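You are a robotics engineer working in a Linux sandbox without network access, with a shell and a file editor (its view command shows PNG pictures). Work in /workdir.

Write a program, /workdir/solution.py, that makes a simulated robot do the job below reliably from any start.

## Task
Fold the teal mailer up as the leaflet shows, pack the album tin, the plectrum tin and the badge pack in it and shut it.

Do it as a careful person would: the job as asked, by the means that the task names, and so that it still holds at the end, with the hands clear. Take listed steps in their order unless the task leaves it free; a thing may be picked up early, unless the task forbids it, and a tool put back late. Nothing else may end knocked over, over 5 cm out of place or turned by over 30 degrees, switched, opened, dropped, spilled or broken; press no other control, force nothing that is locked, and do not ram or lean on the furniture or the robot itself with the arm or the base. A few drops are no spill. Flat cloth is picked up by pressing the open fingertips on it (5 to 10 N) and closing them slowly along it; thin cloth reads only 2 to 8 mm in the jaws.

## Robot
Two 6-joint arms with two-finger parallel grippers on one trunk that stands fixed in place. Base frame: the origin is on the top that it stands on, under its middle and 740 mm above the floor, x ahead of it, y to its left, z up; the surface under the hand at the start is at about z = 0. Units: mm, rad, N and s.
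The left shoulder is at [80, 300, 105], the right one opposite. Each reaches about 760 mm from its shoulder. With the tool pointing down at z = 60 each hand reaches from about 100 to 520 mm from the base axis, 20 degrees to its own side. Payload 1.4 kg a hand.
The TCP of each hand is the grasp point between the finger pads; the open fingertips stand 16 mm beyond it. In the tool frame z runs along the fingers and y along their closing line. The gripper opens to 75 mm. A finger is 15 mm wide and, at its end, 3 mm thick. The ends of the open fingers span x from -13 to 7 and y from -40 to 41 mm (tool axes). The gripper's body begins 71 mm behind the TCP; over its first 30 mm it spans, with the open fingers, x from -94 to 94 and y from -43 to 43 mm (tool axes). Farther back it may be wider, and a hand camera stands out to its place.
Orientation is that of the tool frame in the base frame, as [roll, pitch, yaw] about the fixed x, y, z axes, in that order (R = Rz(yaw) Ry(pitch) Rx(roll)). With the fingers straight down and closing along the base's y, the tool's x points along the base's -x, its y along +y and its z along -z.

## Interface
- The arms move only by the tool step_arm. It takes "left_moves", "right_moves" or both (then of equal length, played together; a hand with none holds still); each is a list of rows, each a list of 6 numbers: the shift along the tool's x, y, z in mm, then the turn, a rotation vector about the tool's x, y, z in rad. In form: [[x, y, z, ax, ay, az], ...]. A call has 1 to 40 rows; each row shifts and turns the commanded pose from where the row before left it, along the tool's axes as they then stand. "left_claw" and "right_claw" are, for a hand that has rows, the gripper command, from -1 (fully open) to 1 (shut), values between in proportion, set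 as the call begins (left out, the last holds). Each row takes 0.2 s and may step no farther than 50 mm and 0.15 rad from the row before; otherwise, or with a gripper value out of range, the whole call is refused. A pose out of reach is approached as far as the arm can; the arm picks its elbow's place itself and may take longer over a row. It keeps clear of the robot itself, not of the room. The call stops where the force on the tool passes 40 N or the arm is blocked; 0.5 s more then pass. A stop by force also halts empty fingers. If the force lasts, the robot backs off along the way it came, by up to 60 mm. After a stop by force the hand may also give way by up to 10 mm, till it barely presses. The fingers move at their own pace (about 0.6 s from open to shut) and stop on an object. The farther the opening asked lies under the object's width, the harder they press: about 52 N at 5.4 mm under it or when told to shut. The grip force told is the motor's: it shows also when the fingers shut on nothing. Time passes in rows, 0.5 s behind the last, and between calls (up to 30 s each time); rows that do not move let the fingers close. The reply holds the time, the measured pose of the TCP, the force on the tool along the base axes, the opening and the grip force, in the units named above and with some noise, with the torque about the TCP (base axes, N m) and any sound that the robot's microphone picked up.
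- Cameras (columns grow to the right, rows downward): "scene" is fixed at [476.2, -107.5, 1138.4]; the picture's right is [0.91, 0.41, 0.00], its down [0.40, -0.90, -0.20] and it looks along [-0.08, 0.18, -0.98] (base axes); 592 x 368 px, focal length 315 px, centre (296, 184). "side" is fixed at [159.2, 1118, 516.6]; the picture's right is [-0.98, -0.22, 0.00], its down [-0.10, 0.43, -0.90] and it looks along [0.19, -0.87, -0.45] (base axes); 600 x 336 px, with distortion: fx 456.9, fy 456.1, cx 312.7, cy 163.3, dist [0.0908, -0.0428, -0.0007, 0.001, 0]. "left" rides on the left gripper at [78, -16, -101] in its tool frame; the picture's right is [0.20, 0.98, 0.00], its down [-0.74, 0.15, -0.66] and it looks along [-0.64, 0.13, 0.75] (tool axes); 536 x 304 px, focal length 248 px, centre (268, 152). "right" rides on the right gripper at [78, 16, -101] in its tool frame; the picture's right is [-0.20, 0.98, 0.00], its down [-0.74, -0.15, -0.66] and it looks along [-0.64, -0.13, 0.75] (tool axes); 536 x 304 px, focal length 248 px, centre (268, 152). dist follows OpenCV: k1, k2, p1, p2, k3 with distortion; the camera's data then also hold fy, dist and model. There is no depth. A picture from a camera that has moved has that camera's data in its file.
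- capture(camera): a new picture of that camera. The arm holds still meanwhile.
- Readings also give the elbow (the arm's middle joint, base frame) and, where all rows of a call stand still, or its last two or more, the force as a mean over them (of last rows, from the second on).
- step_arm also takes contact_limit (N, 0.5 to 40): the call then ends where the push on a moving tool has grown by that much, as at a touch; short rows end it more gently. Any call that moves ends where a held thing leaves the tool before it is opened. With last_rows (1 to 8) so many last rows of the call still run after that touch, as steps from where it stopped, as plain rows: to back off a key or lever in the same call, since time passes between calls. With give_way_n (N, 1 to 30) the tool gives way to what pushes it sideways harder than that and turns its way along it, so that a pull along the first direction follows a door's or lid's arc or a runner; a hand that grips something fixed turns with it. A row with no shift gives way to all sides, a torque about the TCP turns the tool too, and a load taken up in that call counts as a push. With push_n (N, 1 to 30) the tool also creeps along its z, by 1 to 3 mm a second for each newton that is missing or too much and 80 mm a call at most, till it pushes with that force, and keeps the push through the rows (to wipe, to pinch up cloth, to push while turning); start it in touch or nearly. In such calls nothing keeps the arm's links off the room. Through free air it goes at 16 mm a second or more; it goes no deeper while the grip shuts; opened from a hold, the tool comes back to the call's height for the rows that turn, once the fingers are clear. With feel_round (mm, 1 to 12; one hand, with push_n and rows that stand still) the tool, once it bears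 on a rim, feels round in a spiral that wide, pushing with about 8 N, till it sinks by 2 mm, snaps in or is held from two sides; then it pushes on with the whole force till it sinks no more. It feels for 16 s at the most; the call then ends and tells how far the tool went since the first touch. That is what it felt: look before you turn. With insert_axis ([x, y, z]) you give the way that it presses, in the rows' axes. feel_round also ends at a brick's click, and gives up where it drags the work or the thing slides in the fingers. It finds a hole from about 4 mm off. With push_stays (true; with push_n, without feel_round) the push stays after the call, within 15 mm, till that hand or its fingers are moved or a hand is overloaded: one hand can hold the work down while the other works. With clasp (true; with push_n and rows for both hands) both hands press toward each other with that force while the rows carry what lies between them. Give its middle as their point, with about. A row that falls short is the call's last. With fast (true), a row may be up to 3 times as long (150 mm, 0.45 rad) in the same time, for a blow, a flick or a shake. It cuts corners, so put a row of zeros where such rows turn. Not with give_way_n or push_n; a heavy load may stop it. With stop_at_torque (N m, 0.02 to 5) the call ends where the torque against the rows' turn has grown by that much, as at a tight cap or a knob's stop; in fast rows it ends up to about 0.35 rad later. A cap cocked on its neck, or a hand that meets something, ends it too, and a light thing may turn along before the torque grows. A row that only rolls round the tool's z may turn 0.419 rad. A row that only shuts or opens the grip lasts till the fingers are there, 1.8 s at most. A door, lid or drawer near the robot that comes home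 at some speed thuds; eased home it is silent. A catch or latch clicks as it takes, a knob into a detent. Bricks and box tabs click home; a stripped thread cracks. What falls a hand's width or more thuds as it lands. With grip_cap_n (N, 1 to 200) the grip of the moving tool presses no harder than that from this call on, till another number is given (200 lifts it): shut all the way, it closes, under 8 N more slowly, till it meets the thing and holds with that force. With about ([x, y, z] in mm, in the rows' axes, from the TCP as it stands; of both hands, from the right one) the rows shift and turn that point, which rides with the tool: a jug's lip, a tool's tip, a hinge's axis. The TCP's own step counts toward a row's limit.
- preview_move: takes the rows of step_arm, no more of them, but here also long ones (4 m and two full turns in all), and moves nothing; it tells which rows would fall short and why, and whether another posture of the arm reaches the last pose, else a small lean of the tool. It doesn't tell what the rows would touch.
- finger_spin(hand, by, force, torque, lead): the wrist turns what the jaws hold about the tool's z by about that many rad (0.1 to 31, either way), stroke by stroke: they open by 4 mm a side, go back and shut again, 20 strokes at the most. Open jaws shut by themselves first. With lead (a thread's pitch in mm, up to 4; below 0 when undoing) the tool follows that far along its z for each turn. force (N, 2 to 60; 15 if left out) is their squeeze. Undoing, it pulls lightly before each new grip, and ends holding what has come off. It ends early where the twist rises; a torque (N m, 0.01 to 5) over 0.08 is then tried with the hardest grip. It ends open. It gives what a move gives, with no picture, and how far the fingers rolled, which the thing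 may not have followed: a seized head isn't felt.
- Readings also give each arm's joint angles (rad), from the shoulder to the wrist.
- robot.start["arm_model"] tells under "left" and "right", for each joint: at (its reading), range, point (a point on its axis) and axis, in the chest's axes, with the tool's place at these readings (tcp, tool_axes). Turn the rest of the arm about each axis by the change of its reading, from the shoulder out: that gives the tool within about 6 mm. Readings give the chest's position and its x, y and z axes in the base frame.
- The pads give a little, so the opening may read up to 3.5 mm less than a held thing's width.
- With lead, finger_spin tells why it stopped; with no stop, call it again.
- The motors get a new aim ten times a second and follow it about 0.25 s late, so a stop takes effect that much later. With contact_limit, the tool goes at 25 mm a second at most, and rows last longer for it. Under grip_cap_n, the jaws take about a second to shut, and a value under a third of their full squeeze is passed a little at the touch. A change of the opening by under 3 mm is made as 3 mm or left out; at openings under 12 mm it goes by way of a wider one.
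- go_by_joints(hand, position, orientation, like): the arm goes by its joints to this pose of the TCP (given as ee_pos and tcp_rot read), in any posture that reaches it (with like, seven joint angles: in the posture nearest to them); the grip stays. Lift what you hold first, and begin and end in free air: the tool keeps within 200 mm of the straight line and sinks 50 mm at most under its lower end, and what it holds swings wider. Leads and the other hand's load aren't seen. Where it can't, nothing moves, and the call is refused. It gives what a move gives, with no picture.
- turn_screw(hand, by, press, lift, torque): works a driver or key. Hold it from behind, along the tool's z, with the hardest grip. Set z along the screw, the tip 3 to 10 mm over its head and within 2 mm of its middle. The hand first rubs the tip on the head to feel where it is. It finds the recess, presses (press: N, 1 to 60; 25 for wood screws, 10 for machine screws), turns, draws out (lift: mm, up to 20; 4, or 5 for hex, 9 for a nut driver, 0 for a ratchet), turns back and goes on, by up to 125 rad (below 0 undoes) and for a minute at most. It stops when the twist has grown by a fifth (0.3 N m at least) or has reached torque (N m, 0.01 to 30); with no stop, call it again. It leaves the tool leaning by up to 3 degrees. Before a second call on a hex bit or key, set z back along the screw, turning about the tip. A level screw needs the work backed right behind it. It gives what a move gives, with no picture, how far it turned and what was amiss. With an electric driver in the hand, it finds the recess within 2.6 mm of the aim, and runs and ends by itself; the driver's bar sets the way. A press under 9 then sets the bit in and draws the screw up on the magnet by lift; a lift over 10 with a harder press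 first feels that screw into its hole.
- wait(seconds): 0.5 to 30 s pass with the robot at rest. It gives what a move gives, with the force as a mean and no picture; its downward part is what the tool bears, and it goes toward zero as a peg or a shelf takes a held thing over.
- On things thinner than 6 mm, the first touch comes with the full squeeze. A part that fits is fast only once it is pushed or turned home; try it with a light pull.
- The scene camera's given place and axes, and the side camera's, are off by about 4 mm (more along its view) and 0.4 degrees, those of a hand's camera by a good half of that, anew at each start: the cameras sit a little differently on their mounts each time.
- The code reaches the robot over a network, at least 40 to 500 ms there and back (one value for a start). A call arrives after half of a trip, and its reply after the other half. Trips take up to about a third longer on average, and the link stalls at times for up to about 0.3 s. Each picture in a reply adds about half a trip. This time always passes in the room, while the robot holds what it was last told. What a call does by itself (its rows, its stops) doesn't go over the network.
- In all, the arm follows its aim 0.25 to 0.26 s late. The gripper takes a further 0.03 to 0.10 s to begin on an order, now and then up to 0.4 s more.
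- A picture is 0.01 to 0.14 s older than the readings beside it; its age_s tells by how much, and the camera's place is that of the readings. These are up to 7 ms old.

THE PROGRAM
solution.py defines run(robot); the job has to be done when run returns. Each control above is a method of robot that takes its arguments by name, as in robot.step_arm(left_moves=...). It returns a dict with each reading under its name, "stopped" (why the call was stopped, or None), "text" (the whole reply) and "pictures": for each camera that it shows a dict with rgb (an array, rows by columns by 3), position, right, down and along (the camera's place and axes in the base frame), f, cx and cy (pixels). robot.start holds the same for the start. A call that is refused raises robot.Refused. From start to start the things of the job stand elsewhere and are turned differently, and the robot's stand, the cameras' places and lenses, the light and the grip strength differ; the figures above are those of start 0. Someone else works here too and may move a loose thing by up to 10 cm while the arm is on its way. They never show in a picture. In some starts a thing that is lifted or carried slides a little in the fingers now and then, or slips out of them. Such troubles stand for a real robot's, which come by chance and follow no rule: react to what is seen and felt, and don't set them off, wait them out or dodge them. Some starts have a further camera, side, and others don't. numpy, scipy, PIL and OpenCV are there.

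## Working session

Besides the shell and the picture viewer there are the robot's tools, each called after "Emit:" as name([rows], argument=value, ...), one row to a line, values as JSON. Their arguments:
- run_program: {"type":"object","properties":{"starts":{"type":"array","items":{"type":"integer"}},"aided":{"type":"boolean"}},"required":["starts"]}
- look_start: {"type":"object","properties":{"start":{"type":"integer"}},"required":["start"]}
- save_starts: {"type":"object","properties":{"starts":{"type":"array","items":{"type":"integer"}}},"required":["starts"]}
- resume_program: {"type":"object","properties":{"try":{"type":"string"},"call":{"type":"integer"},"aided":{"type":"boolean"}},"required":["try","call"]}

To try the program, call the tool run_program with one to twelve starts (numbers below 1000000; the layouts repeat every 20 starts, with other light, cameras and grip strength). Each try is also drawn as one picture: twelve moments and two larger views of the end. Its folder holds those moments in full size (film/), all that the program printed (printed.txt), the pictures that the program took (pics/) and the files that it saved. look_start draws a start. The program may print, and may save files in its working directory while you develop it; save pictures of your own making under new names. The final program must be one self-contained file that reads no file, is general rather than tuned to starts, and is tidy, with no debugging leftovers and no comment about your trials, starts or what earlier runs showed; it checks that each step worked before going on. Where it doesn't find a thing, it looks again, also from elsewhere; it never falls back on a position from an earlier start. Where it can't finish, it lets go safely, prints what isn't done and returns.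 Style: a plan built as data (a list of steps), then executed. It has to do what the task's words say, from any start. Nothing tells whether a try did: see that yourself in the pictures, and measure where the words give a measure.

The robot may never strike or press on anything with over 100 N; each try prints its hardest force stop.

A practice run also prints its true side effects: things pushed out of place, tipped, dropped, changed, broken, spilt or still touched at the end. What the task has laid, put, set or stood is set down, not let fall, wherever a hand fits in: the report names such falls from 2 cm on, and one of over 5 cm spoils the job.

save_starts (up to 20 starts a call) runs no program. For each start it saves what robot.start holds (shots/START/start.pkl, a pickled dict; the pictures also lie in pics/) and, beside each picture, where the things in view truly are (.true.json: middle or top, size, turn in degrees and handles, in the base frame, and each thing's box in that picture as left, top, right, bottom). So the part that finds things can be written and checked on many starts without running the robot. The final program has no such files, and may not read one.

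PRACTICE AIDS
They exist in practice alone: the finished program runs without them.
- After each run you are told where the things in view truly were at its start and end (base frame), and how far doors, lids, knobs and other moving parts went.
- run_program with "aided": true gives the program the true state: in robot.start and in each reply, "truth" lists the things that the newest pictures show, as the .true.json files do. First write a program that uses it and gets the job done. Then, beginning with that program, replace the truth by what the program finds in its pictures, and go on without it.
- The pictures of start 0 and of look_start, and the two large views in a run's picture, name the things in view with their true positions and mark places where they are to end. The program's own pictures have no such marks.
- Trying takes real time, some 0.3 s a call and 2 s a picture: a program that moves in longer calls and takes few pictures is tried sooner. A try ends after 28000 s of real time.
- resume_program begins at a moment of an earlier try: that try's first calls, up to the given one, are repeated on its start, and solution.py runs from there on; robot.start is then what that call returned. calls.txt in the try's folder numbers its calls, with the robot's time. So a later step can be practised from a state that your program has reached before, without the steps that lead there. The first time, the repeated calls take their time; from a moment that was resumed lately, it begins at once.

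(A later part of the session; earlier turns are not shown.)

```bash
cd /workdir && cat src/c_view.py src/d_belief.py
```

```text
# ---------------------------------------------------------------- pictures

TEAL = .13


class Camera:
    """Where a camera is believed to be, and the balls of the robot that may be in its way."""

    def __init__(self, name, picture):
        self.name, self.f = name, picture['f']
        self.centre, self.size = vec(picture['cx'], picture['cy']) - .5, np.array(picture['rgb'].shape[1::-1])
        self.told = (np.array(picture['position'], float),
                     squared_up(np.array([picture['right'], picture['down'], picture['along']]).T))
        self.place, self.axes = self.told
        self.joints = self.balls = None

    def project(self, points):
        local = (points - self.place) @ self.axes
        depth = np.maximum(local[..., 2], 1)
        return self.centre + self.f * local[..., :2] / depth[..., None], local[..., 2]

    def rays(self, pixels):
        pixels = (np.asarray(pixels, float) - self.centre) / self.f
        return np.concatenate([pixels, np.ones_like(pixels[..., :1])], -1) @ self.axes.T

    def on_plane(self, pixels, height):
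        rays = self.rays(pixels)
        return self.place + rays * (height - self.place[2]) / np.minimum(rays[..., 2:], -1e-3)

    def hidden(self, points):
        """Whether the robot may stand between the camera and each point."""
        centres, radii = self.balls
        ways, centres = points - self.place, centres - self.place
        far, spread = np.linalg.norm(ways, axis=1, keepdims=True), np.linalg.norm(centres, axis=1)
        radii = radii + 2.5 + .008 * spread
        centres, radii, spread = (a[spread > radii + 12] for a in (centres, radii, spread))
        along = ways / far @ centres.T
        return ((along > np.sqrt(spread ** 2 - radii ** 2)) & (along < far)).any(1)

    def outline(self, points):
        """The picture of a convex solid, cut off just before the camera."""
        depth = self.project(points)[1] - 15
        front, behind = np.nonzero(depth > 0)[0], np.nonzero(depth <= 0)[0]
        cuts = [points[a] + (points[b] - points[a]) * depth[a] / (depth[a] - depth[b]) for a in front for b in behind]
        if len(front):
            return cv2.convexHull(self.project(np.array([*points[front], *cuts]))[0].astype(np.float32))[:, 0]

    def silhouette(self, solids, border=0):
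        mask = np.zeros(self.size[::-1] + 2 * border, np.uint8)
        for hull in map(self.outline, solids):
            if hull is not None:
                cv2.fillConvexPoly(mask, ((hull + border) * 8).round().astype(np.int32), 1, shift=3)
        return mask


class View(Camera):
    """A picture, with how teal each pixel is."""

    def __init__(self, name, picture):
        super().__init__(name, picture)
        self.rgb = np.ascontiguousarray(picture['rgb'])
        if picture.get('dist') is not None:
            (cx, cy), f = self.centre, self.f
            lens = np.array([[f, 0, cx], [0, picture.get('fy', f), cy], [0, 0, 1]])
            plain = np.array([[f, 0, cx], [0, f, cy], [0, 0, 1]])
            self.rgb = cv2.undistort(self.rgb, lens, np.array(picture['dist']), None, plain)
        red, green, blue = cv2.split(cv2.GaussianBlur(self.rgb.astype(np.float32), (0, 0), .6))
        self.excess = green - red - np.maximum(blue - 1.15 * green, 0) * 1.5
        self.teal = self.excess / (green + red + 12)
        self.covered = None

    def evidence(self, mask):
        """+1 in the mask, 0 where the robot may hide what is sought, -1 elsewhere."""
        if self.covered is None:
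            columns, rows = (np.arange(2.5, n, 6) for n in self.size)
            points = self.place + 2000 * self.rays(np.stack(np.meshgrid(columns, rows), -1).reshape(-1, 2))
            coarse = self.hidden(points).reshape(len(rows), -1).astype(np.uint8)
            self.covered = cv2.resize(cv2.dilate(coarse, np.ones((2, 2))), tuple(self.size)) > 0
        return np.where(mask, 1, np.where(self.covered, 0, -1)).astype(np.float32)

    def card(self, mailer, border=0):
        return self.silhouette([slab.corners @ R.T + t for slab, R, t in mailer.slabs], border)

    def best_shift(self, mailer, reach):
        """The shift in pixels that lays the mailer's silhouette best on the teal, and its score."""
        card = self.card(mailer, reach).astype(np.float32)
        template = 2 * card - cv2.dilate(card, np.ones((9, 9)))
        _, best, _, where = cv2.minMaxLoc(cv2.matchTemplate(template, self.evidence(self.teal > TEAL), cv2.TM_CCORR))
        return reach - vec(*where), best

    def sample(self, image, pixels):
        pixels = pixels.astype(np.float32)
        return cv2.remap(image, pixels[..., 0], pixels[..., 1], cv2.INTER_LINEAR, borderMode=cv2.BORDER_REPLICATE)


def far_edge(view):
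    """How far ahead the table ends: where the colour changes most, all across it."""
    xs = np.arange(500, 820, 4)
    grid = np.array([[(x, y, 0) for y in range(-400, 181, 10)] for x in xs])
    colours = view.sample(view.rgb, view.project(grid)[0]).astype(float)
    return xs[np.median(apart(colours[4:], colours[:-4]), axis=1).argmax() + 2]


class Edges:
    """The points where a camera should see teal end: against the room, or at the brown cut of the card."""

    def __init__(self, camera, mailer, crease=None):
        self.camera, self.mailer = camera, mailer
        rows = []
        for index, (panel, R, t) in enumerate(mailer.slabs):
            if crease is None or crease in panel.hangs_on:
                face, count = R[:, 2] * np.sign((camera.place - t) @ R[:, 2]), len(panel.points)
                rows.append(np.c_[panel.points @ R.T + t + face * CARD / 2, panel.normals @ R.T,
                                  np.tile(face, (count, 1)), panel.cut, np.full(count, index)])
        rows = np.vstack(rows)
        pixels, depth = camera.project(rows[:, :3])
        keep = (depth > 40) & (pixels > 4).all(1) & (pixels < camera.size - 5).all(1)
        keep[keep] = ~camera.hidden(rows[keep, :3])
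        rows, pixels, depth = rows[keep], pixels[keep], depth[keep]
        points, outward, face = rows[:, :3], rows[:, 3:6], rows[:, 6:9]
        along = camera.project(points + np.cross(outward, face))[0] - pixels
        along /= np.linalg.norm(along, axis=1, keepdims=True) + 1e-9
        across = along[:, ::-1] * (1, -1)
        inward = ((camera.project(points - 25 * outward)[0] - pixels) * across).sum(1)
        across *= -np.sign(inward)[:, None]
        strip = np.maximum(((camera.project(points - CARD * face)[0] - pixels) * across).sum(1), 0)
        solids = Solids(mailer.slabs)

        def card_at(step):
            return solids.first_hit(camera.place, camera.rays(pixels + np.reshape(step, (-1, 1)) * across))
        seen = (card_at(-.3) > depth - 4) & (np.abs(card_at(-2.5) - depth) < 30) & (np.abs(inward) > 3)
        bare = np.isinf(card_at(strip + 1.5)) & np.isinf(card_at(strip + 4))
        keep = seen & (bare | (rows[:, 9] > 0) & (strip > 1.5))
        self.points, self.panel, self.depth = points[keep], rows[keep, 10].astype(int), depth[keep]
        self.pixels, self.across, self.along = pixels[keep], across[keep], along[keep]
        self.noise = 2 * np.hypot(.6, .5 * camera.f / self.depth)

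    def offsets(self, reach):
        """How many pixels farther out the nearest true edge lies at each point; inf where there is none."""
        if not len(self.pixels):
            return np.zeros(0)
        view, steps = self.camera, np.arange(-reach - 3, reach + 3.1, .5)
        line = self.pixels[:, None] + steps[:, None] * self.across[:, None]
        excess, teal = (np.mean([view.sample(image, line + k * self.along[:, None]) for k in (-1.5, 0, 1.5)], 0)
                        for image in (view.excess, view.teal))
        fall = np.zeros_like(excess)
        fall[:, 2:-2] = excess[:, :-4] - excess[:, 4:]
        before, here, after = fall[:, 5:-7], fall[:, 6:-6], fall[:, 7:-5]
        inside = np.maximum(teal[:, :-12], teal[:, 2:-10])
        outside = np.minimum(teal[:, 8:-4], teal[:, 10:-2])
        is_edge = (here >= before) & (here > after) & (here > 4) & (inside > TEAL) & (outside < .5 * inside)
        is_edge &= here > .25 * excess[:, 2:-10]
        offsets = steps[6:-6] + .25 * (before - after) / np.minimum(before - 2 * here + after, -1e-6)
        offsets = np.where(is_edge, offsets, np.inf)
        return offsets[np.arange(len(offsets)), np.abs(offsets).argmin(1)]

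    def gradients(self):
        """How the offsets shrink with the mailer's shift, turn and creases, and with the camera's shift and turn."""
        camera = self.camera
        local = np.c_[self.across, -(self.across * (self.pixels - camera.centre)).sum(1) / camera.f]
        pull = local @ camera.axes.T * (camera.f / self.depth)[:, None]
        moment = np.cross(self.points, pull)
        hinges = [(R @ panel.axis, R @ panel.crease + t) for panel, R, t in self.mailer.slabs[1:]]
        axes, points = np.array(hinges).transpose(1, 0, 2)
        creases = np.radians(moment @ axes.T - pull @ np.cross(axes, points).T) * SWUNG[self.panel]
        own = np.c_[pull, np.radians(moment - np.cross(self.mailer.place, pull)), creases]
        return own, -np.c_[pull, moment - np.cross(camera.place, pull)]


# ---------------------------------------------------------------- the things to pack

THICK = 16
Kind = namedtuple('Kind', 'length width hue spread saturation')
KINDS = {'album tin': Kind(95, 56, 0, 14, .5), 'plectrum tin': Kind(75, 48, 44, 14, .58),
         'badge pack': Kind(70, 45, 214, 16, .36)}
TABLE = (vec(-40, -620), vec(740, 450))


class Item:
    def __init__(self, name, centre, yaw):
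        self.name, self.kind, self.centre, self.yaw = name, KINDS[name], vec(*centre), yaw

    def slab(self):
        length, width = self.kind.length / 2, self.kind.width / 2
        return Slab(rect(-length, length, -width, width), THICK), rz(self.yaw), self.centre

    def corners(self):
        signs = np.array([(x, y, z) for x in (-.5, .5) for y in (-.5, .5) for z in (-.5, .5)])
        return signs * (self.kind.length, self.kind.width, THICK) @ rz(self.yaw).T + self.centre


def spot(view, name, rests_at=0):
    """The thing as this view shows it, lying flat at that height, or None."""
    kind = KINDS[name]
    hue, saturation, value = cv2.split(cv2.cvtColor(cv2.blur(view.rgb, (2, 2), anchor=(0, 0)).astype(np.float32) / 255,
                                                    cv2.COLOR_RGB2HSV))
    mask = (np.abs(wrap(hue - kind.hue)) < kind.spread) & (saturation > kind.saturation) & (value > .1)
    mask = cv2.morphologyEx(mask.astype(np.uint8), cv2.MORPH_CLOSE, np.ones((5, 5)))
    found = []
    for blob in cv2.findContours(mask, cv2.RETR_EXTERNAL, cv2.CHAIN_APPROX_SIMPLE)[0]:
        hull = cv2.convexHull(blob)[:, 0]
        flat = view.on_plane(hull + .5, rests_at + THICK * .7)[:, :2].astype(np.float32)
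        middle, (along, across), yaw = cv2.minAreaRect(flat)
        if .4 < along * across / (kind.length * kind.width) < 2.2 and ((TABLE[0] < middle) & (middle < TABLE[1])).all():
            shape = cv2.fillConvexPoly(np.zeros_like(mask), hull, 1)
            found += [fit_item(view, shape, name, vec(*middle, yaw + turn), rests_at) for turn in (0, 90)]
    overlap, item = max(found, key=lambda pair: pair[0], default=(0, None))
    return item if overlap > .72 else None


def fit_item(view, shape, name, guess, rests_at):
    """Lays the thing's silhouette on a coloured shape, and tells what share of the two is common."""
    evidence = view.evidence(shape > 0)

    def item(pose):
        return Item(name, (*pose[:2], rests_at + THICK / 2), pose[2])

    def picture(pose):
        hull = view.outline(item(pose).corners()) - .5
        hull += (hull.mean(0) - hull) * .5 / np.abs(hull - hull.mean(0)).max(0)
        return evidence[cv2.fillConvexPoly(np.zeros_like(shape), (hull * 8).round().astype(np.int32), 1, shift=3) > 0]
    pose, score = guess, picture(guess).sum()
    for step in (6, 6, 4, 3, 2, 2, 1, 1):
        for change in np.vstack([np.eye(3), -np.eye(3)]) * step:
            trial = picture(pose + change).sum()
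            if trial > score:
                pose, score = pose + change, trial
    under = picture(pose)
    return (under > 0).sum() / (shape.sum() + (under < 0).sum() + .3 * (under == 0).sum()), item(pose)


# ---------------------------------------------------------------- what is known

class Belief:
    """The mailer's pose and creases, and how far the scene camera and the arms are off, as one Gaussian.

    An arm's errors are those of its joints' zeros, its base's place and axes, and its camera's place and axes."""
    POSE, FOLDS = np.arange(6), 6 + np.arange(len(CREASES))
    PARTS = {'scene': 22 + np.arange(6), 'left': 28 + np.arange(18), 'right': 46 + np.arange(18)}
    ARM = np.r_[np.radians([1.5] * 3 + [2] * 3), 5, 3, 2, np.radians([.5, .8, .1]), 1.6, 1.6, 1.8, np.radians([.25] * 3)]
    SPREAD = np.r_[10, 10, .5, .3, .3, 3, [1] * len(CREASES), 6, 6, 8, np.radians([.5] * 3), ARM, ARM]
    WOBBLE = {'scene': np.r_[[.5] * 3, np.radians([.03] * 3)], 'hand': np.r_[[1.] * 3, np.radians([.25] * 3)]}

    def __init__(self, arms):
        self.arms = arms
        self.mean, self.cov = np.zeros(len(self.SPREAD)), np.diag(self.SPREAD ** 2)
        self.mean[0] = 300
        self.tally = np.zeros((2, 2, len(PANELS)))     # edge points found and sought: by a hand's camera, by all
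        self.fast = []                                 # creases that can't move any more

    def mailer(self, mean=None):
        mean = self.mean if mean is None else mean
        axes = turned(np.radians([mean[3], mean[4], 0])) @ rz(mean[5])
        return Mailer(mean[:3].copy(), axes, dict(zip(CREASES, mean[self.FOLDS])))

    def arm(self, hand):
        return self.arms[hand].off_by(self.mean[self.PARTS[hand]])

    def index(self, crease):
        return self.FOLDS[CREASES.index(crease)]

    def reset(self, index, value, spread):
        self.cov[index, :] = self.cov[:, index] = 0
        self.mean[index], self.cov[index, index] = value, np.square(spread)

    def expect(self, angles, spread=5):
        for crease, angle in angles.items():
            self.reset(self.index(crease), angle, spread)

    def lay(self, place, yaw, spread):
        self.reset(self.POSE, vec(*place[:2], 0, 0, 0, yaw), vec(spread, spread, .5, .3, .3, spread / 3))

    def loosen(self, slip):
        """The mailer was handled: it may have slid that far, and its raised panels may have given a little."""
        grown = np.zeros(len(self.mean))
        grown[[0, 1, 5]] = slip, slip, slip / 3
        grown[self.FOLDS] = np.where(np.abs(self.mean[self.FOLDS]) > 3, 1 + slip / 3, .15)
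        grown[[self.index(crease) for crease in self.fast]] = 0
        grown[22:] = .02 * self.SPREAD[22:]
        self.cov = self.cov + np.diag(grown ** 2)
        self.reset([2, 3, 4], 0, vec(.6, .4, .4))

    def aim(self, camera, mean, wobble=np.zeros(6)):
        """Puts the camera where the errors have it; returns how its shift and turn follow from them."""
        (place, axes), errors = camera.told, mean[self.PARTS[camera.name]]
        chain = np.zeros((6, len(self.mean)))
        if camera.name == 'scene':
            place, axes = place + errors[:3], turned(errors[3:]) @ axes
            chain[:, self.PARTS['scene']] = np.eye(6)
        else:
            (read, true), arm = camera.joints, self.arms[camera.name].off_by(errors)
            (p0, R0), (p, R) = self.arms[camera.name].pose(read), arm.pose(true)
            place, axes = p + R @ ((place - p0) @ R0 + errors[12:15]), R @ turned(errors[15:]) @ R0.T @ axes
            base = np.eye(6)
            base[:3, 3:] = np.cross(np.eye(3), place - arm.base).T
            chain[:, self.PARTS[camera.name]] = np.hstack([arm.jacobian(true, place), base, block_diag(R, R)])
        camera.place, camera.axes = place + wobble[:3], turned(wobble[3:]) @ axes
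        return chain

    def wobble(self, camera):
        return self.WOBBLE['scene' if camera.name == 'scene' else 'hand']

    def slopes(self, edges, chain):
        own, by_camera = edges.gradients()
        slopes = by_camera @ chain
        slopes[:, :own.shape[1]] += own
        return slopes, by_camera

    def gain(self, camera, wanted):
        """How much a picture from this camera would tell about the wanted entries."""
        chain = self.aim(camera, self.mean)
        edges = Edges(camera, self.mailer())
        J = np.hstack(self.slopes(edges, chain)) / edges.noise[:, None]
        after = np.linalg.inv(block_diag(np.linalg.inv(self.cov), np.diag(self.wobble(camera) ** -2.)) + J.T @ J)
        part = np.ix_(wanted, wanted)
        return (np.linalg.slogdet(self.cov[part])[1] - np.linalg.slogdet(after[part])[1]) / 2

    def search(self, view, reach, turn):
        """Seeks the mailer's silhouette in the scene picture, that far from where it was."""
        self.aim(view, self.mean)
        mailer = self.mailer()
        for reach, turns in ((reach, np.arange(-turn, turn + 1, 6)), (40, np.arange(-6, 7, 2))):
            pixel, depth = view.project(mailer.place)
            fits = [(*view.best_shift(mailer.moved(0, t), int(reach * view.f / depth)), t) for t in turns]
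            shift, _, turn = max(fits, key=lambda fit: fit[1])
            mailer = mailer.moved(view.on_plane(pixel + shift, 0) - mailer.place * (1, 1, 0), turn)
        self.lay(mailer.place, mailer.yaw, 8)

    def sweep(self, views, mailer, crease, low, high):
        """The angle of a crease that agrees best with the views."""
        lever = PANELS[crease].length * (3 if crease in ('back', 'lid') or 'outer' in crease else 1)
        angles = np.arange(low, high + 1, min(np.degrees(4.5 / lever), 4))
        scores = -6 * np.log1p(((angles - self.mean[self.index(crease)]) / 12) ** 2)
        for view in views:
            evidence = view.evidence(view.teal > TEAL)
            area = (view.project(mailer.frames['floor'][1])[1] / view.f) ** 2 / 120
            for i, angle in enumerate(angles):
                trial = mailer.folded({crease: angle})
                offsets = Edges(view, trial, crease).offsets(4)
                scores[i] += area * np.vdot(view.card(trial), evidence) + (1.5 * np.exp(-offsets ** 2 / 12) - .5).sum()
        return angles[scores.argmax()]

    def fit(self, views, mean, wobbles, reaches):
        """Gauss-Newton rounds on the edges, each seeking them less far; returns the state and its covariance."""
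        size = len(self.mean)
        prior = block_diag(np.linalg.inv(self.cov), *(np.diag(self.wobble(view) ** -2.) for view in views))
        state, centre = np.r_[mean, wobbles.ravel()], np.r_[self.mean, np.zeros(wobbles.size)]
        cov = np.linalg.inv(prior)
        for round_, reach in enumerate(reaches):
            mailer, rows = self.mailer(state), []
            for i, view in enumerate(views):
                own = slice(size + 6 * i, size + 6 * i + 6)
                chain = self.aim(view, state, state[own])
                edges = Edges(view, mailer)
                J = np.zeros((len(edges.noise), len(state)))
                J[:, :size], J[:, own] = self.slopes(edges, chain)
                rows.append(np.c_[edges.offsets(reach if view.name != 'scene' else reach / 2 + 1), edges.noise, J])
            rows = np.vstack(rows)
            rows = rows[np.isfinite(rows[:, 0])]
            folds = rows[:, 2:][:, self.FOLDS]
            doubt = np.sqrt(((folds @ cov[np.ix_(self.FOLDS, self.FOLDS)]) * folds).sum(1))
            rows = rows[doubt < 2 * reach]
            offsets, noise, J, step = rows[:, 0], rows[:, 1], rows[:, 2:], np.zeros(len(state))
            for _ in range(4):
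                weights = noise ** -2. / (1 + ((offsets - J @ step) / (.3 * reach + .3)) ** 2)
                information = prior + (J.T * weights) @ J
                step = np.linalg.solve(information, (J.T * weights) @ offsets + prior @ (centre - state))
            state, cov = state + step, np.linalg.inv(information)
        for i, view in enumerate(views):
            self.aim(view, state, state[size + 6 * i:size + 6 * i + 6])
        return state[:size], state[size:].reshape(-1, 6), cov[:size, :size]

    def absorb(self, views, watch):
        """Takes the views in; watch gives the range of each crease that may have changed. False if they don't fit."""
        before = self.mean.copy(), self.cov.copy()
        wobbles = np.zeros((len(views), 6))
        for view, wobble in zip(views, wobbles):
            chain = self.aim(view, self.mean)
            if np.trace((chain @ self.cov @ chain.T)[3:, 3:]) > np.radians(1.2) ** 2:
                shift, _ = view.best_shift(self.mailer(), 40)
                wobble[3:] = view.axes @ vec(shift[1], -shift[0], 0) / view.f
        mean = self.mean
        if watch:
            self.expect({crease: self.mean[self.index(crease)] for crease in watch}, 60)
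            mean, wobbles, _ = self.fit(views, mean, wobbles, (10, 6, 4))
            mean[self.FOLDS] = np.where(np.isin(CREASES, list(watch)), self.mean[self.FOLDS], mean[self.FOLDS])
            for crease in sorted(watch, key=CREASES.index):
                mean[self.index(crease)] = self.sweep(views, self.mailer(mean), crease, *watch[crease])
                self.expect({crease: mean[self.index(crease)]}, 4)
        self.mean, _, self.cov = self.fit(views, mean, wobbles, (6, 4, 3, 2) if watch else (14, 10, 6, 4, 3, 2))
        seen = [Edges(view, self.mailer()) for view in views]
        found = [np.abs(edges.offsets(3)) < 2.2 for edges in seen]
        counts = np.array([[np.bincount(edges.panel, weights, len(PANELS)) for weights in (hits, np.ones(len(hits)))]
                           for edges, hits in zip(seen, found)])
        self.tally = np.array([counts[[view.name in HANDS for view in views]].sum(0), counts.sum(0)])
        if any(hits.sum() < .55 * len(hits) - 8 for hits in found):
            self.mean, self.cov = before
            return False
        return True

    def sure_of(self, crease):
        (near, _), (found, sought) = self.tally @ SWUNG[:, CREASES.index(crease)]
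        return (near >= 8 or found >= 45) and found >= .6 * sought and self.cov[self.index(crease), self.index(crease)] < 2.5 ** 2

    def misfits(self):
        """Creases whose panels are not where the last pictures were expected to show them."""
        found, sought = self.tally[0] @ SWUNG
        return [crease for crease, hits, count in zip(CREASES, found, sought)
                if hits < .4 * count - 5 and crease not in self.fast]
```

```bash
cd /workdir && cat src/e_motion.py
```

```text
# ---------------------------------------------------------------- moving and looking

# The tool is to have these axes and its point (tool frame) is to be at place, pushing with push.
Aim = namedtuple('Aim', 'place axes point push', defaults=(TIP, np.zeros(3)))
CLEARANCE = 18


def fixtures(far):
    """The trunk, the wall at the table's far edge, the furniture behind the robot, and the corner of the leaflet."""
    trunk = Slab([(52 * cs(a)[0], 52 * cs(a)[1]) for a in range(0, 360, 45)], 2400)
    room = [rect(far + 4, 900, -900, 900), [(-70, -900), (-85, -250), (-150, 900), (-600, 0)]]
    solids = [(slab, np.eye(3), np.zeros(3)) for slab in [trunk] + [Slab(outline, 2400) for outline in room]]
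    for x, y in ((475, 185), (min(far - 205, 475), 345)):
        solids.append((Slab([(x, 0), (900, 0), (900, 285), (x + 140, 285)], 600), rx(90), (y + 300) * Y))
    return solids


def upright(camera, forward=0, sideways=0):
    """Fingers down with the camera toward that bearing, then pointed forward, away from the camera, and sideways."""
    return rz(camera + 180) @ ry(180) @ rx(-sideways) @ ry(-forward)


def leaning(toward, tilt, camera):
    """Fingers down with the camera toward that bearing, then pointed by tilt toward a level direction."""
    return turned(np.cross(unit(toward), Z) * np.radians(tilt)) @ upright(camera)


def inward(hand, down, back, roll):
    """Fingers pointing at the mailer from the hand's side, and down and back by these angles.
    At roll 0 the camera is toward the mailer's front, at roll 90 it is below."""
    side = SIDE[hand]
    z = vec(-side * cs(down)[0] * cs(back)[0], cs(down)[0] * cs(back)[1], -cs(down)[1])
    x = vec(-side * cs(back)[1], -cs(back)[0], 0) * cs(roll)[0] + unit(z * z[2] - Z) * cs(roll)[1]
    return np.column_stack([x, np.cross(z, x), z])


class Hand:
    """One arm: what it was last told, and what it holds."""

    def __init__(self, name, start):
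        self.name = name
        self.arm = Arm(start['arm_model'][name], vec(*start['chest position']))
        self.drift = np.zeros(6)          # the way each joint last went, -1 to 1
        self.opening, self.item, self.pinch = start[name + '_gripper_width'], None, None
        self.take_over(start)
        self.lens = Camera(name, start['pictures'][name])
        (p, R), (place, axes) = self.command, self.lens.told
        self.mount = (place - p) @ R, R.T @ axes
        self.trail = []                   # postures since it was last in free air

    def read_joints(self, readings):
        return np.array(readings[self.name + '_joint angles'])[JOINTS]

    def take_over(self, readings):
        """The robot has made the measured pose its command."""
        self.q, self.load = self.read_joints(readings), np.zeros(6)
        self.command = (np.array(readings[self.name + '_ee_pos'], float),
                        Rotation.from_euler('xyz', readings[self.name + '_tcp_rot']).as_matrix())

    def row(self, q, load, lead):
        """The next row for step_arm. The command goes beyond q by the load's due and, with lead, by the friction's."""
        self.drift = np.clip(self.drift + (q + load - self.q - self.load) / .004, -1, 1)
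        self.q, self.load = q, load
        self.trail.append(q)
        beyond = q + load + lead * (FRICTION + BACKLASH) * self.drift
        (p0, R0), (p, R) = self.command, self.arm.pose(np.clip(beyond, *(self.arm.range + (.02, -.02)).T))
        shift, turn = (p - p0) @ R0, rotvec(R0.T @ R)
        share = 1 / max(1, np.linalg.norm(shift) / 49, np.linalg.norm(turn) / .148)
        self.command = p0 + R0 @ shift * share, R0 @ turned(turn * share)
        return [float(number) for number in np.r_[shift, turn] * share]

    def balls(self, opening=None):
        """Balls for the hand, on the way to a coming opening too, and for what it carries."""
        opening = self.opening if opening is None else opening
        balls = [hand_balls(self.name, width) for width in np.unique(np.linspace(self.opening, opening, 3))]
        return np.vstack(balls + ([self.item[1]] if self.item else []))


class Rig:
    """The robot with all that is known about its work."""

    def __init__(self, robot):
        self.robot, self.readings = robot, robot.start
        self.hands = {name: Hand(name, robot.start) for name in HANDS}
        self.belief = Belief({name: hand.arm for name, hand in self.hands.items()})
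        self.items, self.packed, self.clicks = {}, [], 0
        self.far = far_edge(View('scene', robot.start['pictures']['scene']))
        self.fixtures = fixtures(self.far)
        self.dice = np.random.default_rng(0)

    # ---- what is known

    def angle(self, crease):
        return self.belief.mean[self.belief.index(crease)]

    def frame(self):
        return self.belief.mean[:3] * (1, 1, 0), rz(self.belief.mean[5])

    def at(self, place, axes, point=TIP, push=(0, 0, 0)):
        """An aim given in the mailer's frame."""
        origin, R = self.frame()
        return Aim(origin + R @ vec(*place), R @ axes, vec(*point), R @ vec(*push))

    def tip(self, hand, point=TIP):
        """Where a point of the tool is in the room."""
        p, R = self.belief.arm(hand).pose(self.hands[hand].read_joints(self.readings))
        return p + R @ point

    def local(self, place):
        origin, R = self.frame()
        return (place - origin) @ R

    def width(self, hand):
        return self.readings[hand + '_gripper_width']

    def balls(self, hand, q=None):
        q = self.hands[hand].read_joints(self.readings) if q is None else q
        return self.belief.arm(hand).balls(q, self.hands[hand].balls())

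    def room(self, hand, opening=None, without=None, table=True):
        """A function that tells for a posture how far the arm is from everything."""
        arm, own = self.belief.arm(hand), self.hands[hand].balls(opening)
        items = [item.slab() for name, item in self.items.items() if name != without]
        solids = Solids([slab for slab in self.belief.mailer().slabs if table or slab[1][2, 2] < .99] + items + self.fixtures)
        others, other_radii = self.balls(OTHER[hand])

        def clearance(q):
            centres, radii = arm.balls(q, own)
            count, upper = len(own), slice(len(own), len(own) + 4)
            return min((solids.distance(centres) - radii).min(), (centres[:, 2] - radii).min() if table else np.inf,
                       (cdist(centres, others) - radii[:, None] - other_radii).min() - 5,
                       (cdist(centres[:count], centres[upper]) - radii[:count, None] - radii[upper]).min() - 5,
                       (apart(centres[:count], arm.base + 45 * Z) - radii[:count] - 60).min())
        return clearance

    # ---- moving

    def play(self, tracks, opening=None, cap=None, rest=0, lead=True):
        """Sends each hand's postures, given as (joint angles, allowance for the load)."""
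        count = max(map(len, tracks.values())) + rest
        tracks = {hand: (track + [track[-1]] * count)[:count] for hand, track in tracks.items()}
        options = {} if cap is None else {'grip_cap_n': cap}
        if opening is not None:
            for hand in tracks:
                options[hand + '_claw'], self.hands[hand].opening = float(1 - 2 * min(opening, OPEN) / OPEN), opening
        for first in range(0, count, 40):
            moves = {hand + '_moves': [self.hands[hand].row(q, load, lead) for q, load in track[first:first + 40]]
                     for hand, track in tracks.items()}
            self.readings = self.robot.step_arm(**moves, **options)
            text, stopped = self.readings['text'], self.readings['stopped']
            self.clicks += sum(line.count('click') for line in text.splitlines() if line.startswith('heard'))
            if stopped or 'out of reach' in text:
                for hand in tracks:
                    self.hands[hand].take_over(self.readings)
                if stopped and 'held thing' in stopped and not any(self.hands[hand].item for hand in tracks):
                    return self.play({hand: track[-1:] for hand, track in tracks.items()}, opening, cap, 3, lead)
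                raise Trouble(stopped or 'the arm fell short')

    def track(self, hand, aims, step):
        """Postures along straight lines through the aims."""
        arm, q, load, track = self.belief.arm(hand), self.hands[hand].q, self.hands[hand].load, []
        for aim in aims:
            (p0, R0), load0, p1 = arm.pose(q), load, aim.place - aim.axes @ aim.point
            q1, miss = arm.solve(p1, aim.axes, q)
            if miss > 15:
                raise Trouble(f'the {hand} hand cannot reach {aim.place.round()}')
            load = aim.push @ arm.jacobian(q1, aim.place)[:3] / 1000 / STIFFNESS
            (a, A), (b, B) = arm.pose(q + load0), arm.pose(q1 + load)
            count = int(max(apart(a, b) / step, np.linalg.norm(rotvec(A.T @ B)) / .12)) + 1
            turn = rotvec(R0.T @ aim.axes)
            for share in np.arange(1, count + 1) / count:
                q = arm.solve(p0 + (p1 - p0) * share, R0 @ turned(turn * share), q)[0]
                track.append((q, load0 + (load - load0) * share))
        return track

    def move(self, hand, aims, step=15, **options):
        self.play({hand: self.track(hand, aims, step)}, **options)

    def move_both(self, aims, step=15, **options):
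        self.play({hand: self.track(hand, aims[hand], step) for hand in HANDS}, **options)

    def grip(self, hand, opening, cap=200, rows=3):
        self.play({hand: [(self.hands[hand].q, self.hands[hand].load)] * rows}, opening, cap)

    def posture(self, hand, aim):
        arm, place = self.belief.arm(hand), aim.place - aim.axes @ aim.point
        return min(arm.solve(place, aim.axes, self.hands[hand].q, 15), arm.posture(place, aim.axes),
                   key=lambda found: round(found[1]))

    def route(self, hand, goal, opening):
        """Postures that lead to the goal through free air: two random trees are grown till they meet."""
        clearance, arm, start = self.room(hand, opening), self.hands[hand].arm, self.hands[hand].q
        ends = [(q, clearance(q)) for q in (start, goal)]

        def span(a, b):
            return np.linalg.norm((a - b) * LEVERS)

        def free(a, b):
            shares = self.dice.permutation(np.linspace(0, 1, int(span(a, b) / 12) + 2)[1:])
            return all(clearance(q) > min(CLEARANCE, *(room - 3 + .12 * span(q, end) for end, room in ends))
                       for q in a + shares[:, None] * (b - a))
        trees, path = ([[start]], [[goal]]), [start, goal] if free(start, goal) else None
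        for count in range(2500):
            if path:
                break
            mine, theirs = trees[count % 2], trees[1 - count % 2]
            branch = mine[self.dice.integers(len(mine))]
            q = branch[-1] + self.dice.normal(size=6) * self.dice.uniform(10, 70) / LEVERS
            if arm.margin(q) > .08 and abs(q[4] - np.pi / 2) < 1.3 and free(branch[-1], q):
                mine.append(branch + [q])
                nearest = min(theirs, key=lambda other: span(other[-1], q))
                if free(q, nearest[-1]):
                    path = (mine[-1] + nearest[::-1])[::1 if count % 2 == 0 else -1]
        if not path:
            raise Trouble(f'the {hand} hand finds no free way')
        short = [start]
        while len(path) > 1:
            path = path[next(i for i in range(len(path) - 1, 0, -1) if i == 1 or free(path[0], path[i])):]
            short.append(path[0])
        return short

    def journey(self, hand, goal, opening=None):
        """Goes to a posture through free air."""
        other = self.hands[OTHER[hand]]
        if self.room(hand, opening)(goal) < 4 and not (other.pinch or other.item or other.load.any()):
            self.go_home(other.name)
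        if self.room(hand, opening)(goal) < -4:
            raise Trouble(f'there is no room for the {hand} hand')
        arm, path, track = self.hands[hand].arm, self.route(hand, goal, opening), []
        for a, b in zip(path, path[1:]):
            poses = [arm.pose(q) for q in np.linspace(a, b, 7)]
            pace = max(max(apart(p, p1) / 34, np.linalg.norm(rotvec(R.T @ R1)) / .13)
                       for (p, R), (p1, R1) in zip(poses, poses[1:]))
            track += [(q, np.zeros(6)) for q in np.linspace(a, b, int(6 * pace) + 2)[1:]]
            track += track[-1:]
        clearance = self.room(hand, opening)
        if opening not in (None, self.hands[hand].opening) and clearance(path[0]) < 8:
            clear = next((i for i, (q, _) in enumerate(track) if clearance(q) > 12), len(track) - 1)
            self.play({hand: track[:clear + 1]})
            track = track[clear:]
        self.play({hand: track}, opening)
        self.hands[hand].trail = [goal]

    def travel(self, hand, aim, opening=None):
        goal, miss = self.posture(hand, aim)
        if miss > 15:
            raise Trouble(f'the {hand} hand cannot reach {aim.place.round()}')
        self.journey(hand, goal, opening)

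    def go_home(self, hand):
        self.travel(hand, Aim(vec(265, -443 * SIDE[hand], 150), upright(180 - 35 * SIDE[hand], 10)), OPEN)

    def back_out(self, hand):
        """Goes back the way it came until it is clear."""
        trail, clearance, track = self.hands[hand].trail, self.room(hand), []
        if clearance(self.hands[hand].q) < 8 or self.hands[hand].load.any():
            nearest = min(range(len(trail)), key=lambda i: apart(trail[i], self.hands[hand].q) - i * 1e-4, default=-1)
            for q in trail[:nearest + 1][::-1]:
                track.append((q, np.zeros(6)))
                if clearance(q) > 12:
                    break
        if track:
            self.play({hand: track})

    # ---- looking

    def stand(self, camera, postures):
        """Tells a camera how the arms stand."""
        centres, radii = zip(*(self.balls(hand, postures.get(hand)) for hand in HANDS))
        camera.balls = np.vstack(centres), np.concatenate(radii)
        if camera.name in HANDS:
            hand = self.hands[camera.name]
            q = postures.get(camera.name, hand.read_joints(self.readings))
            camera.joints = q, q - BACKLASH * hand.drift
        self.belief.aim(camera, self.belief.mean)
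        return camera

    def picture(self, name):
        return self.stand(View(name, self.robot.capture(camera=name)['pictures'][name]), {})

    def vantage(self, hand, target, wanted, clear=25):
        """Goes to where the hand's camera will tell most about the wanted entries of the belief."""
        own, arm, clearance, choices = self.hands[hand], self.belief.arm(hand), self.room(hand), []
        balls, homeward = own.balls(), np.degrees(np.arctan2(*(arm.base - target)[1::-1]))
        for _ in range(400):
            R = upright(homeward + self.dice.uniform(-100, 100), self.dice.uniform(-20, 55), self.dice.uniform(-30, 30))
            sight = R @ own.mount[1] @ unit([self.dice.uniform(-.5, .5), self.dice.uniform(-.45, -.1), 1])
            place = target - sight * self.dice.uniform(170, 360) - R @ own.mount[0]
            if (place[2] + balls[:, :3] @ R[2] - balls[:, 3]).min() < clear or apart(place, arm.base) > 640:
                continue
            q, miss = arm.posture(place, R)
            if miss < 1 and arm.margin(q) > .2 and abs(q[4] - np.pi / 2) < 1.2 and clearance(q) > clear:
                camera, (p, R) = copy.copy(own.lens), own.arm.pose(q)
                camera.told = p + R @ own.mount[0], R @ own.mount[1]
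                gain = self.belief.gain(self.stand(camera, {hand: q}), wanted)
                choices.append((gain - np.linalg.norm((q - own.q) * LEVERS) / 1000, q))
                if len(choices) == 20:
                    break
        if not choices:
            raise Trouble(f'the {hand} hand finds no place to look from')
        self.journey(hand, max(choices, key=lambda choice: choice[0])[1])

    def glance(self, hand, watch=None):
        """Looks from where the hand is and from above. Seeks the mailer anew if it is not where it was."""
        views = [self.picture(hand), self.picture('scene')]
        if self.belief.absorb(views, watch):
            return True
        before = self.belief.mean.copy(), self.belief.cov.copy()
        self.belief.search(views[1], 130, 42)
        if self.belief.absorb(views, watch):
            return True
        self.belief.mean, self.belief.cov = before
        return False

    def inspect(self, hand, watch=None, slip=3):
        """Finds the mailer and the angles of the watched creases, within the range given for each.
        An angle that is not as expected has to be seen twice. Creases that don't fit the pictures are watched too."""
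        belief, needed = self.belief, set(watch or ())
        watch, guesses = dict(watch or {}), {crease: [self.angle(crease)] for crease in CREASES}
        belief.loosen(slip)
        for count in range(6):
            belief.expect({crease: guesses[crease][-1] for crease in watch}, 10)
            if count:
                panels = [belief.mailer().slabs[list(PANELS).index(name)] for name in watch or ['floor']]
                target = np.mean([R @ panel.corners.mean(0) + t for panel, R, t in panels], 0)
                self.vantage(hand, target, [0, 1, 5] + [belief.index(crease) for crease in watch])
            fitted = self.glance(hand, watch)
            for crease in filter(belief.sure_of, list(watch) if fitted else ()):
                if np.abs(np.subtract(guesses[crease], self.angle(crease))).min() < 9:
                    del watch[crease]
                guesses[crease].append(self.angle(crease))
            for crease in belief.misfits() if count < 3 else ():
                watch.setdefault(crease, (max(self.angle(crease) - 90, -50), min(self.angle(crease) + 40, 120)))
            if fitted and not (watch if count < 3 else needed & set(watch)):
                return belief.expect({crease: guesses[crease][-1] for crease in watch}, 6)
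        raise Trouble('the cameras do not make out the ' + ' and the '.join(watch or ['mailer']))

    def approach(self, hand, opening, *where):
        """Travels to a pose in the mailer's frame and makes sure that the mailer is still there."""
        for _ in range(3):
            aim = self.at(*where)
            self.travel(hand, aim, opening)
            self.inspect(hand, slip=1)
            if apart(self.tip(hand, aim.point), self.at(*where).place) < 12:
                return
        raise Trouble('the mailer does not stay put')
```

```bash
cd /workdir && sed -n 1,330p src/f_steps.py
```

```text
# ---------------------------------------------------------------- getting ready

HUB = vec(0, 52, 0)            # the middle of the flat mailer, in its own frame
WORKPLACE = vec(342, -55, 0)   # where that middle can turn clear of the trunk and the leaflet
SHELF = [vec(x, -420, THICK / 2) for x in (490, 385, 280, 520, 455, 420, 350, 315, 250)]
LEANS = (15, 25, 3, -10)       # of the hand that takes a thing up
TCP = np.zeros(3)


def require(condition, complaint):
    if not condition:
        raise Trouble(complaint)


def find_mailer(rig):
    for hand in HANDS:
        rig.go_home(hand)
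    for out in (None, 215, 330):
        for hand in HANDS if out else ():
            rig.travel(hand, Aim(vec(out, -560 * SIDE[hand], 130), upright(180 - 55 * SIDE[hand], 15)))
        view = rig.picture('scene')
        rig.belief.search(view, 260, 180)
        if rig.belief.absorb([view], None):
            rig.items = {name: item for name in KINDS if (item := spot(view, name))}
            return
    raise Trouble('the mailer is not to be seen')


def calibrate(rig, pictures):
    """Each hand pictures the flat mailer from several sides, which shows how its readings are off."""
    for hand in HANDS:
        fitted = 0
        for _ in range(pictures):
            origin, R = rig.frame()
            rig.vantage(hand, origin + R @ HUB + (*rig.dice.uniform(-90, 90, 2), 0), Belief.PARTS[hand], 45)
            rig.belief.loosen(0)
            fitted += rig.belief.absorb([rig.picture(hand)], None) or rig.glance(hand)
        rig.go_home(hand)
        require(fitted >= pictures - 1, f'the {hand} camera does not make out the mailer')


# ---------------------------------------------------------------- handling the three things

def locate(rig, name):
    """Finds a thing on the table: from above, else with the right hand's camera from one place after another."""
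    for place in (None, (230, -180), (400, -180), (230, -400), (400, -400), (300, 0)):
        if place:
            tall = max(abs(rig.angle('back')), abs(rig.angle('front'))) > 20
            aim = Aim(vec(place[0], min(place[1], -250) if tall else place[1], 130), upright(180, 10))
            rig.travel('right', aim, OPEN)
        for camera in ('right', 'scene') if place else ('scene',):
            if item := spot(rig.picture(camera), name):
                rig.items[name] = item
                return item
    raise Trouble(f'the {name} is not to be seen')


def best_grasp(rig, item, leans):
    """The grasp across the thing that is best reached and leaves most room: (worth, aim, opening)."""
    opening, grasps = min(item.kind.width + 20, OPEN), []
    clearance, arm = rig.room('right', opening, without=item.name, table=False), rig.belief.arm('right')
    for camera, lean, shift in itertools.product((item.yaw, item.yaw + 180), leans, (0, -14, 14)):
        aim = Aim(item.centre + rz(camera) @ vec(-shift - lean / 5, 0, -4), upright(camera, lean))
        q, miss = arm.posture(aim.place - aim.axes @ TIP, aim.axes)
        above, miss_above = arm.solve(aim.place - aim.axes @ TIP + 70 * Z, aim.axes, q)
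        worth = min(clearance(q), clearance(above), 6) + 60 * min(arm.margin(q), arm.margin(above), .15) - miss - miss_above
        grasps.append((worth - abs(shift) / 8 - abs(lean - leans[0]) / 15, aim, opening))
    return max(grasps, key=lambda grasp: grasp[0])


def raised(aim, height):
    return aim._replace(place=aim.place + height * Z)


def draw_near(rig, item):
    """Hooks the fingertips behind a thing that lies out of reach and draws it toward the arm."""
    base = rig.hands['right'].arm.base
    way = unit((item.centre - base) * (1, 1, 0))
    behind_it = ((item.corners() - base) @ way).max() + 22
    bearing = np.degrees(np.arctan2(way[1], way[0]))
    axes = leaning(way, np.clip((behind_it - 440) / 4.7, 15, 46), bearing + 90)
    rig.travel('right', Aim(base + way * behind_it + 50 * Z, axes), 0)
    rig.move('right', [Aim(base + way * far + height * Z, axes) for far, height in (
        (behind_it, 4), (behind_it - 130, 4), (behind_it - 110, 60))])


def pick(rig, name, leans):
    """Takes a thing off the table, after a close look. Returns its centre and axes in the tool frame."""
    hand = rig.hands['right']
    item = locate(rig, name)
    for _ in range(6):
        worth, aim, opening = best_grasp(rig, item, leans)
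        if worth < 2 and apart(item.centre, hand.arm.base) > 400:
            draw_near(rig, item)
            item = locate(rig, name)
            continue
        rig.travel('right', raised(aim, 70), OPEN)
        view, before = rig.picture('right'), item
        rig.items |= {other: seen for other in KINDS if other not in rig.packed and (seen := spot(view, other))}
        item = rig.items[name] if rig.items[name] is not before else locate(rig, name)
        _, aim, opening = best_grasp(rig, item, leans)
        axes = rig.belief.arm('right').pose(hand.q)[1]
        if apart(rig.tip('right'), aim.place + 70 * Z) < 30 and np.linalg.norm(rotvec(axes.T @ aim.axes)) < .35:
            break
    else:
        raise Trouble(f'the {name} does not stay put')
    rig.move('right', [raised(aim, 40), aim], opening=opening)
    rig.grip('right', 0)
    if not -6 < rig.width('right') - item.kind.width < 3:
        rig.grip('right', OPEN)
        rig.move('right', [raised(aim, 70)])
        raise Trouble(f'the {name} is not between the fingers')
    p, R = rig.belief.arm('right').pose(hand.read_joints(rig.readings))
    centre, axes = (item.centre - p) @ R * (1, 0, 1), R.T @ rz(np.degrees(np.arctan2(aim.axes[1, 0], aim.axes[0, 0])))
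    balls = [(*(centre + axes @ (x * (item.kind.length - 16), y * (item.kind.width - 16), 0)), 10)
             for x in np.linspace(-.5, .5, 5) for y in (-.5, 0, .5)]
    hand.item, hand.opening = (name, np.array(balls)), item.kind.width
    del rig.items[name]
    rig.move('right', [raised(aim, 50)])
    return centre, axes


def still_held(rig):
    name = rig.hands['right'].item[0]
    require(-6 < rig.width('right') - KINDS[name].width < 3, f'the {name} slipped out of the fingers')


def release(rig):
    still_held(rig)
    name = rig.hands['right'].item[0]
    rig.grip('right', KINDS[name].width + 12)
    rig.hands['right'].item = None


def lay_aside(rig, name):
    centre, axes = pick(rig, name, LEANS)
    clearance = rig.room('right', KINDS[name].width + 12)
    for place in SHELF:
        aim = Aim(place + Z, rz(180) @ axes.T, centre)
        q, miss = rig.posture('right', raised(aim, 45))
        others = Solids([item.slab() for item in rig.items.values()] + rig.fixtures)
        outline = Item(name, place, 0).corners()
        if miss < 1 and clearance(q) > 12 and others.distance(np.linspace(outline, outline[::-1], 5).reshape(-1, 3)).min() > 15:
            break
    else:
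        raise Trouble(f'there is no free place for the {name}')
    rig.travel('right', raised(aim, 45))
    still_held(rig)
    rig.move('right', [raised(aim, 12), aim], step=12)
    release(rig)
    rig.move('right', [raised(aim, 60)], step=25)
    rig.items[name] = spot(rig.picture('right'), name) or locate(rig, name)


def clear_table(rig):
    """Lays the things in a row at the right, where the mailer won't sweep."""
    for name in KINDS:
        locate(rig, name)
    for _ in range(len(KINDS) + 3):
        astray = [item for item in rig.items.values() if item.centre[1] > SHELF[0][1] + 25]
        if not astray:
            return
        lay_aside(rig, max(astray, key=lambda item: best_grasp(rig, item, LEANS)[0]).name)
    raise Trouble('the things are still in the way')


def pack(rig, name):
    """Sets a thing down in the middle of the box, on those that are in it already."""
    rests_at = CARD + THICK * len(rig.packed)
    rig.inspect('right', slip=1)
    centre, axes = pick(rig, name, (25,))

    def aim(y, z):
        return rig.at((0, y, z), rz(-90) @ axes.T, centre)
    rig.approach('right', None, (0, -32, 120), rz(-90) @ axes.T, centre)
    still_held(rig)
    rig.move('right', [aim(-8, 95), aim(1, 70), aim(2, rests_at + 22), aim(2, rests_at + THICK / 2)], step=12)
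    release(rig)
    rig.move('right', [aim(1, 70), aim(-8, 95), aim(-40, 120)])
    rig.packed.append(name)


# ---------------------------------------------------------------- sliding the flat mailer

# Pairs of inner corners in the flat mailer's outline that cage it between two fingertips: (corner, way out of it).
CLASPS = [[(vec(s * x, y, 0), unit([s * out_x, out_y, 0])) for x, y, out_x, out_y in (corner, (-148, -59, -1, -1))][::order]
          for corner in ((148, 59, 1, 1), (81, 241, .8, .6)) for s in (1, -1) for order in (1, -1)]


def course(rig, point, turn):
    """The way of a point of the mailer as it goes to the workplace with this turn."""
    origin, R = rig.frame()
    hub = origin + R @ HUB
    shares = np.linspace(0, 1, max(3, int(abs(turn) / 5), int(apart(hub, WORKPLACE) / 12)) + 1)
    return np.array([hub + (WORKPLACE - hub) * f + rz(turn * f) @ R @ (point - HUB) for f in shares])


def attitude(rig, hand, way, pushing):
    """The hand's axes for pushing along a way on the table. It leans out when far, and so that the fingers'
    slanted side does not ride up on the card; near its own shoulder it turns the camera aside."""
    outward = way - rig.hands[hand].arm.base
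    reach, middle = np.linalg.norm(outward, axis=1), unit(outward[len(way) // 2])
    lean = min(14 + 13 * middle @ unit(pushing[len(way) // 2]), np.interp(reach.min(), [160, 280], [2, 27]))
    camera = np.degrees(np.arctan2(middle[1], middle[0])) + 180 + SIDE[hand] * np.interp(reach.min(), [160, 220], [65, 0])
    return leaning(middle, max(lean, (reach.max() - 395) / 4.5), camera)


def strain(rig, clasp, turn):
    """How awkward a stroke would be, less the turn that it gains."""
    ways = [course(rig, corner + 20 * out, turn) for corner, out in clasp]
    total = 2 * max(110 - (ways[0] - ways[1])[:, 1].min(), 0) - abs(turn)
    for hand, way, other in zip(HANDS, ways, ways[::-1]):
        balls, reach = hand_balls(hand, 0), apart(way, rig.hands[hand].arm.base)
        offsets = (balls[:, :3] - TIP) @ attitude(rig, hand, way, other - way).T
        gap = min((Solids(rig.fixtures).distance(place + offsets) - balls[:, 3]).min() for place in way[::3])
        total += np.maximum(((reach.max() - 450) / 2, 170 - reach.min(), 8 * (15 - gap)), 0).sum()
    return total


def stroke(rig, clasp, turn):
    """Cages the mailer between two fingertips that bear lightly on the table, and slides it."""
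    origin, R = rig.frame()
    outside, inside = ({hand: course(rig, corner + gap * out, turn) for hand, (corner, out) in zip(HANDS, clasp)}
                       for gap in (24, 6))
    axes = {hand: attitude(rig, hand, outside[hand], inside[OTHER[hand]] - inside[hand]) for hand in HANDS}
    for hand in HANDS:
        rig.travel(hand, Aim(outside[hand][0] + 35 * Z, axes[hand]), 0)
    rig.inspect('left', slip=1)
    require(apart(rig.frame()[0], origin) < 8, 'the mailer was moved')

    def both(aims, **options):
        rig.move_both({hand: [Aim(place, axes[hand], TIP, push) for place, push in aims(hand)] for hand in HANDS}, **options)

    def caging(hand):
        """Places on the table, with the push that presses, squeezes and overcomes the tip's friction."""
        way, steps = inside[hand] + table[hand], np.diff(inside[hand], axis=0, prepend=inside[hand][:1])
        return [(place, 4 * unit(gap) + 3 * step / max(np.linalg.norm(step), 4) - 4 * Z)
                for place, gap, step in zip(way, inside[OTHER[hand]] - inside[hand], steps)]
    both(lambda hand: [(outside[hand][0] + height * Z, TCP) for height in (8, -6)], step=12)
    table = {hand: (rig.tip(hand)[2] - .5) * Z for hand in HANDS}
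    both(lambda hand: [(inside[hand][0] + table[hand], -3 * Z), caging(hand)[0]], step=8)
    both(lambda hand: caging(hand)[1:], step=40, rest=1)
    both(lambda hand: [(outside[hand][-1] + table[hand] + height * Z, TCP) for height in (2, 50)], step=15)
    rig.belief.lay(WORKPLACE - rz(turn) @ R @ HUB, rig.belief.mean[5] + turn, 10)
    rig.belief.search(rig.picture('scene'), 90, 36)
    rig.inspect('right')


def slide(rig):
    """Brings the flat mailer to the workplace, its lid to the left."""
    for _ in range(8):
        origin, R = rig.frame()
        turn, way = wrap(-rig.belief.mean[5]), apart(origin + R @ HUB, WORKPLACE)
        if abs(turn) < 6 and way < 15:
            return
        turns = {0} if way > 50 else {turn / np.ceil(max(abs(turn), 1) / most) for most in (62, 46, 31, 20)}
        stroke(rig, *min(itertools.product(CLASPS, turns), key=lambda choice: strain(rig, *choice)))
    raise Trouble('the mailer does not follow the fingers')


# ---------------------------------------------------------------- front and back wall

def let_go(rig, hand):
    """Lifts a hand off the card that it holds down or pinches."""
    own = rig.hands[hand]
    if own.pinch or own.load.any():
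        if own.pinch:
            rig.grip(hand, 49)
        own.pinch = None
        place, axes = rig.belief.arm(hand).pose(own.q)
        rig.move(hand, [Aim(place + height * Z, axes, TCP) for height in (3, 60)])


def hold_down(rig, hand, place, axes, force):
    let_go(rig, hand)
    rig.approach(hand, 0, (*place, 40), axes)
    rig.move(hand, [rig.at((*place, 5), axes), rig.at((*place, 3), axes, push=-force * Z)], step=10, lead=False)


def pry(rig, hand, crease, x, tilt):
    """Presses a fingertip on the edge of a flat flap and takes it up by friction, till its crease takes a set."""
    panel, force = PANELS[crease], 13
    hinge, away = panel.crease + x * X, panel.away
    edge = hinge + away * panel.length

    def go(place, push=TCP, share=0, step=10):
        rig.move(hand, [rig.at(place, leaning(-away, tilt - 4 * share, 180), push=push)], step, lead=False)
    rig.approach(hand, 0, edge + 15 * away + 35 * Z, leaning(-away, tilt, 180))
    go(edge + 15 * away - 3 * Z, -5 * Z)
    table = rig.tip(hand)[2] * Z
    go(edge + 3 * away + table, -force * away - 6 * Z)
    go(edge + 3 * away + table + 3 * Z, -force * away + Z, step=3)
    for angle in (8, 14, 20, 26, 33, 42, 50):
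        along, up = away * cs(angle)[0] + Z * cs(angle)[1], Z * cs(angle)[0] - away * cs(angle)[1]
        go(hinge + along * panel.length + 3 * away + table, up * (1.5 + .08 * angle) - force * along, angle / 40, 4)
        if apart(rig.local(rig.tip(hand)), hinge) < panel.length - 17:
            break
    height = rig.tip(hand)[2] + 3
    go(edge + 22 * away + height * Z, step=15)
    rig.belief.expect({crease: 12})
    rig.inspect(hand, {crease: (-2, 30)})


def start_crease(rig, hand, crease, x):
    for tilt in (-3, 2, -7, -3):
        if rig.angle(crease) < 8.5:
            pry(rig, hand, crease, x, tilt)
    require(rig.angle(crease) >= 8.5, f'the edge of the {crease} does not come up')


def lift_tuck(rig):
    """Raises the far edge of the tuck flap a little, so that a finger can get under the lid."""
    if rig.angle('tuck') < 8.5:
        hold_down(rig, 'right', (0, 196), leaning(Y, 35, -170), 17)
        start_crease(rig, 'left', 'tuck', 0)
        let_go(rig, 'right')


def behind(rig, crease, x, axes, angle, radius, force):
    """The fingertip behind a wall that stands at this angle, pushing it on."""
    panel = PANELS[crease]
    along, up = panel.away * cs(angle)[0] + Z * cs(angle)[1], Z * cs(angle)[0] - panel.away * cs(angle)[1]
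    return rig.at(panel.crease + x * X + 1.5 * Z + along * radius - 4 * up, axes, push=up * force)


def fold_front(rig):
    """Folds the front wall well past upright, since it springs back."""
    hold_down(rig, 'left', (-25, 28), leaning(-Y, 25, 170), 19)
```

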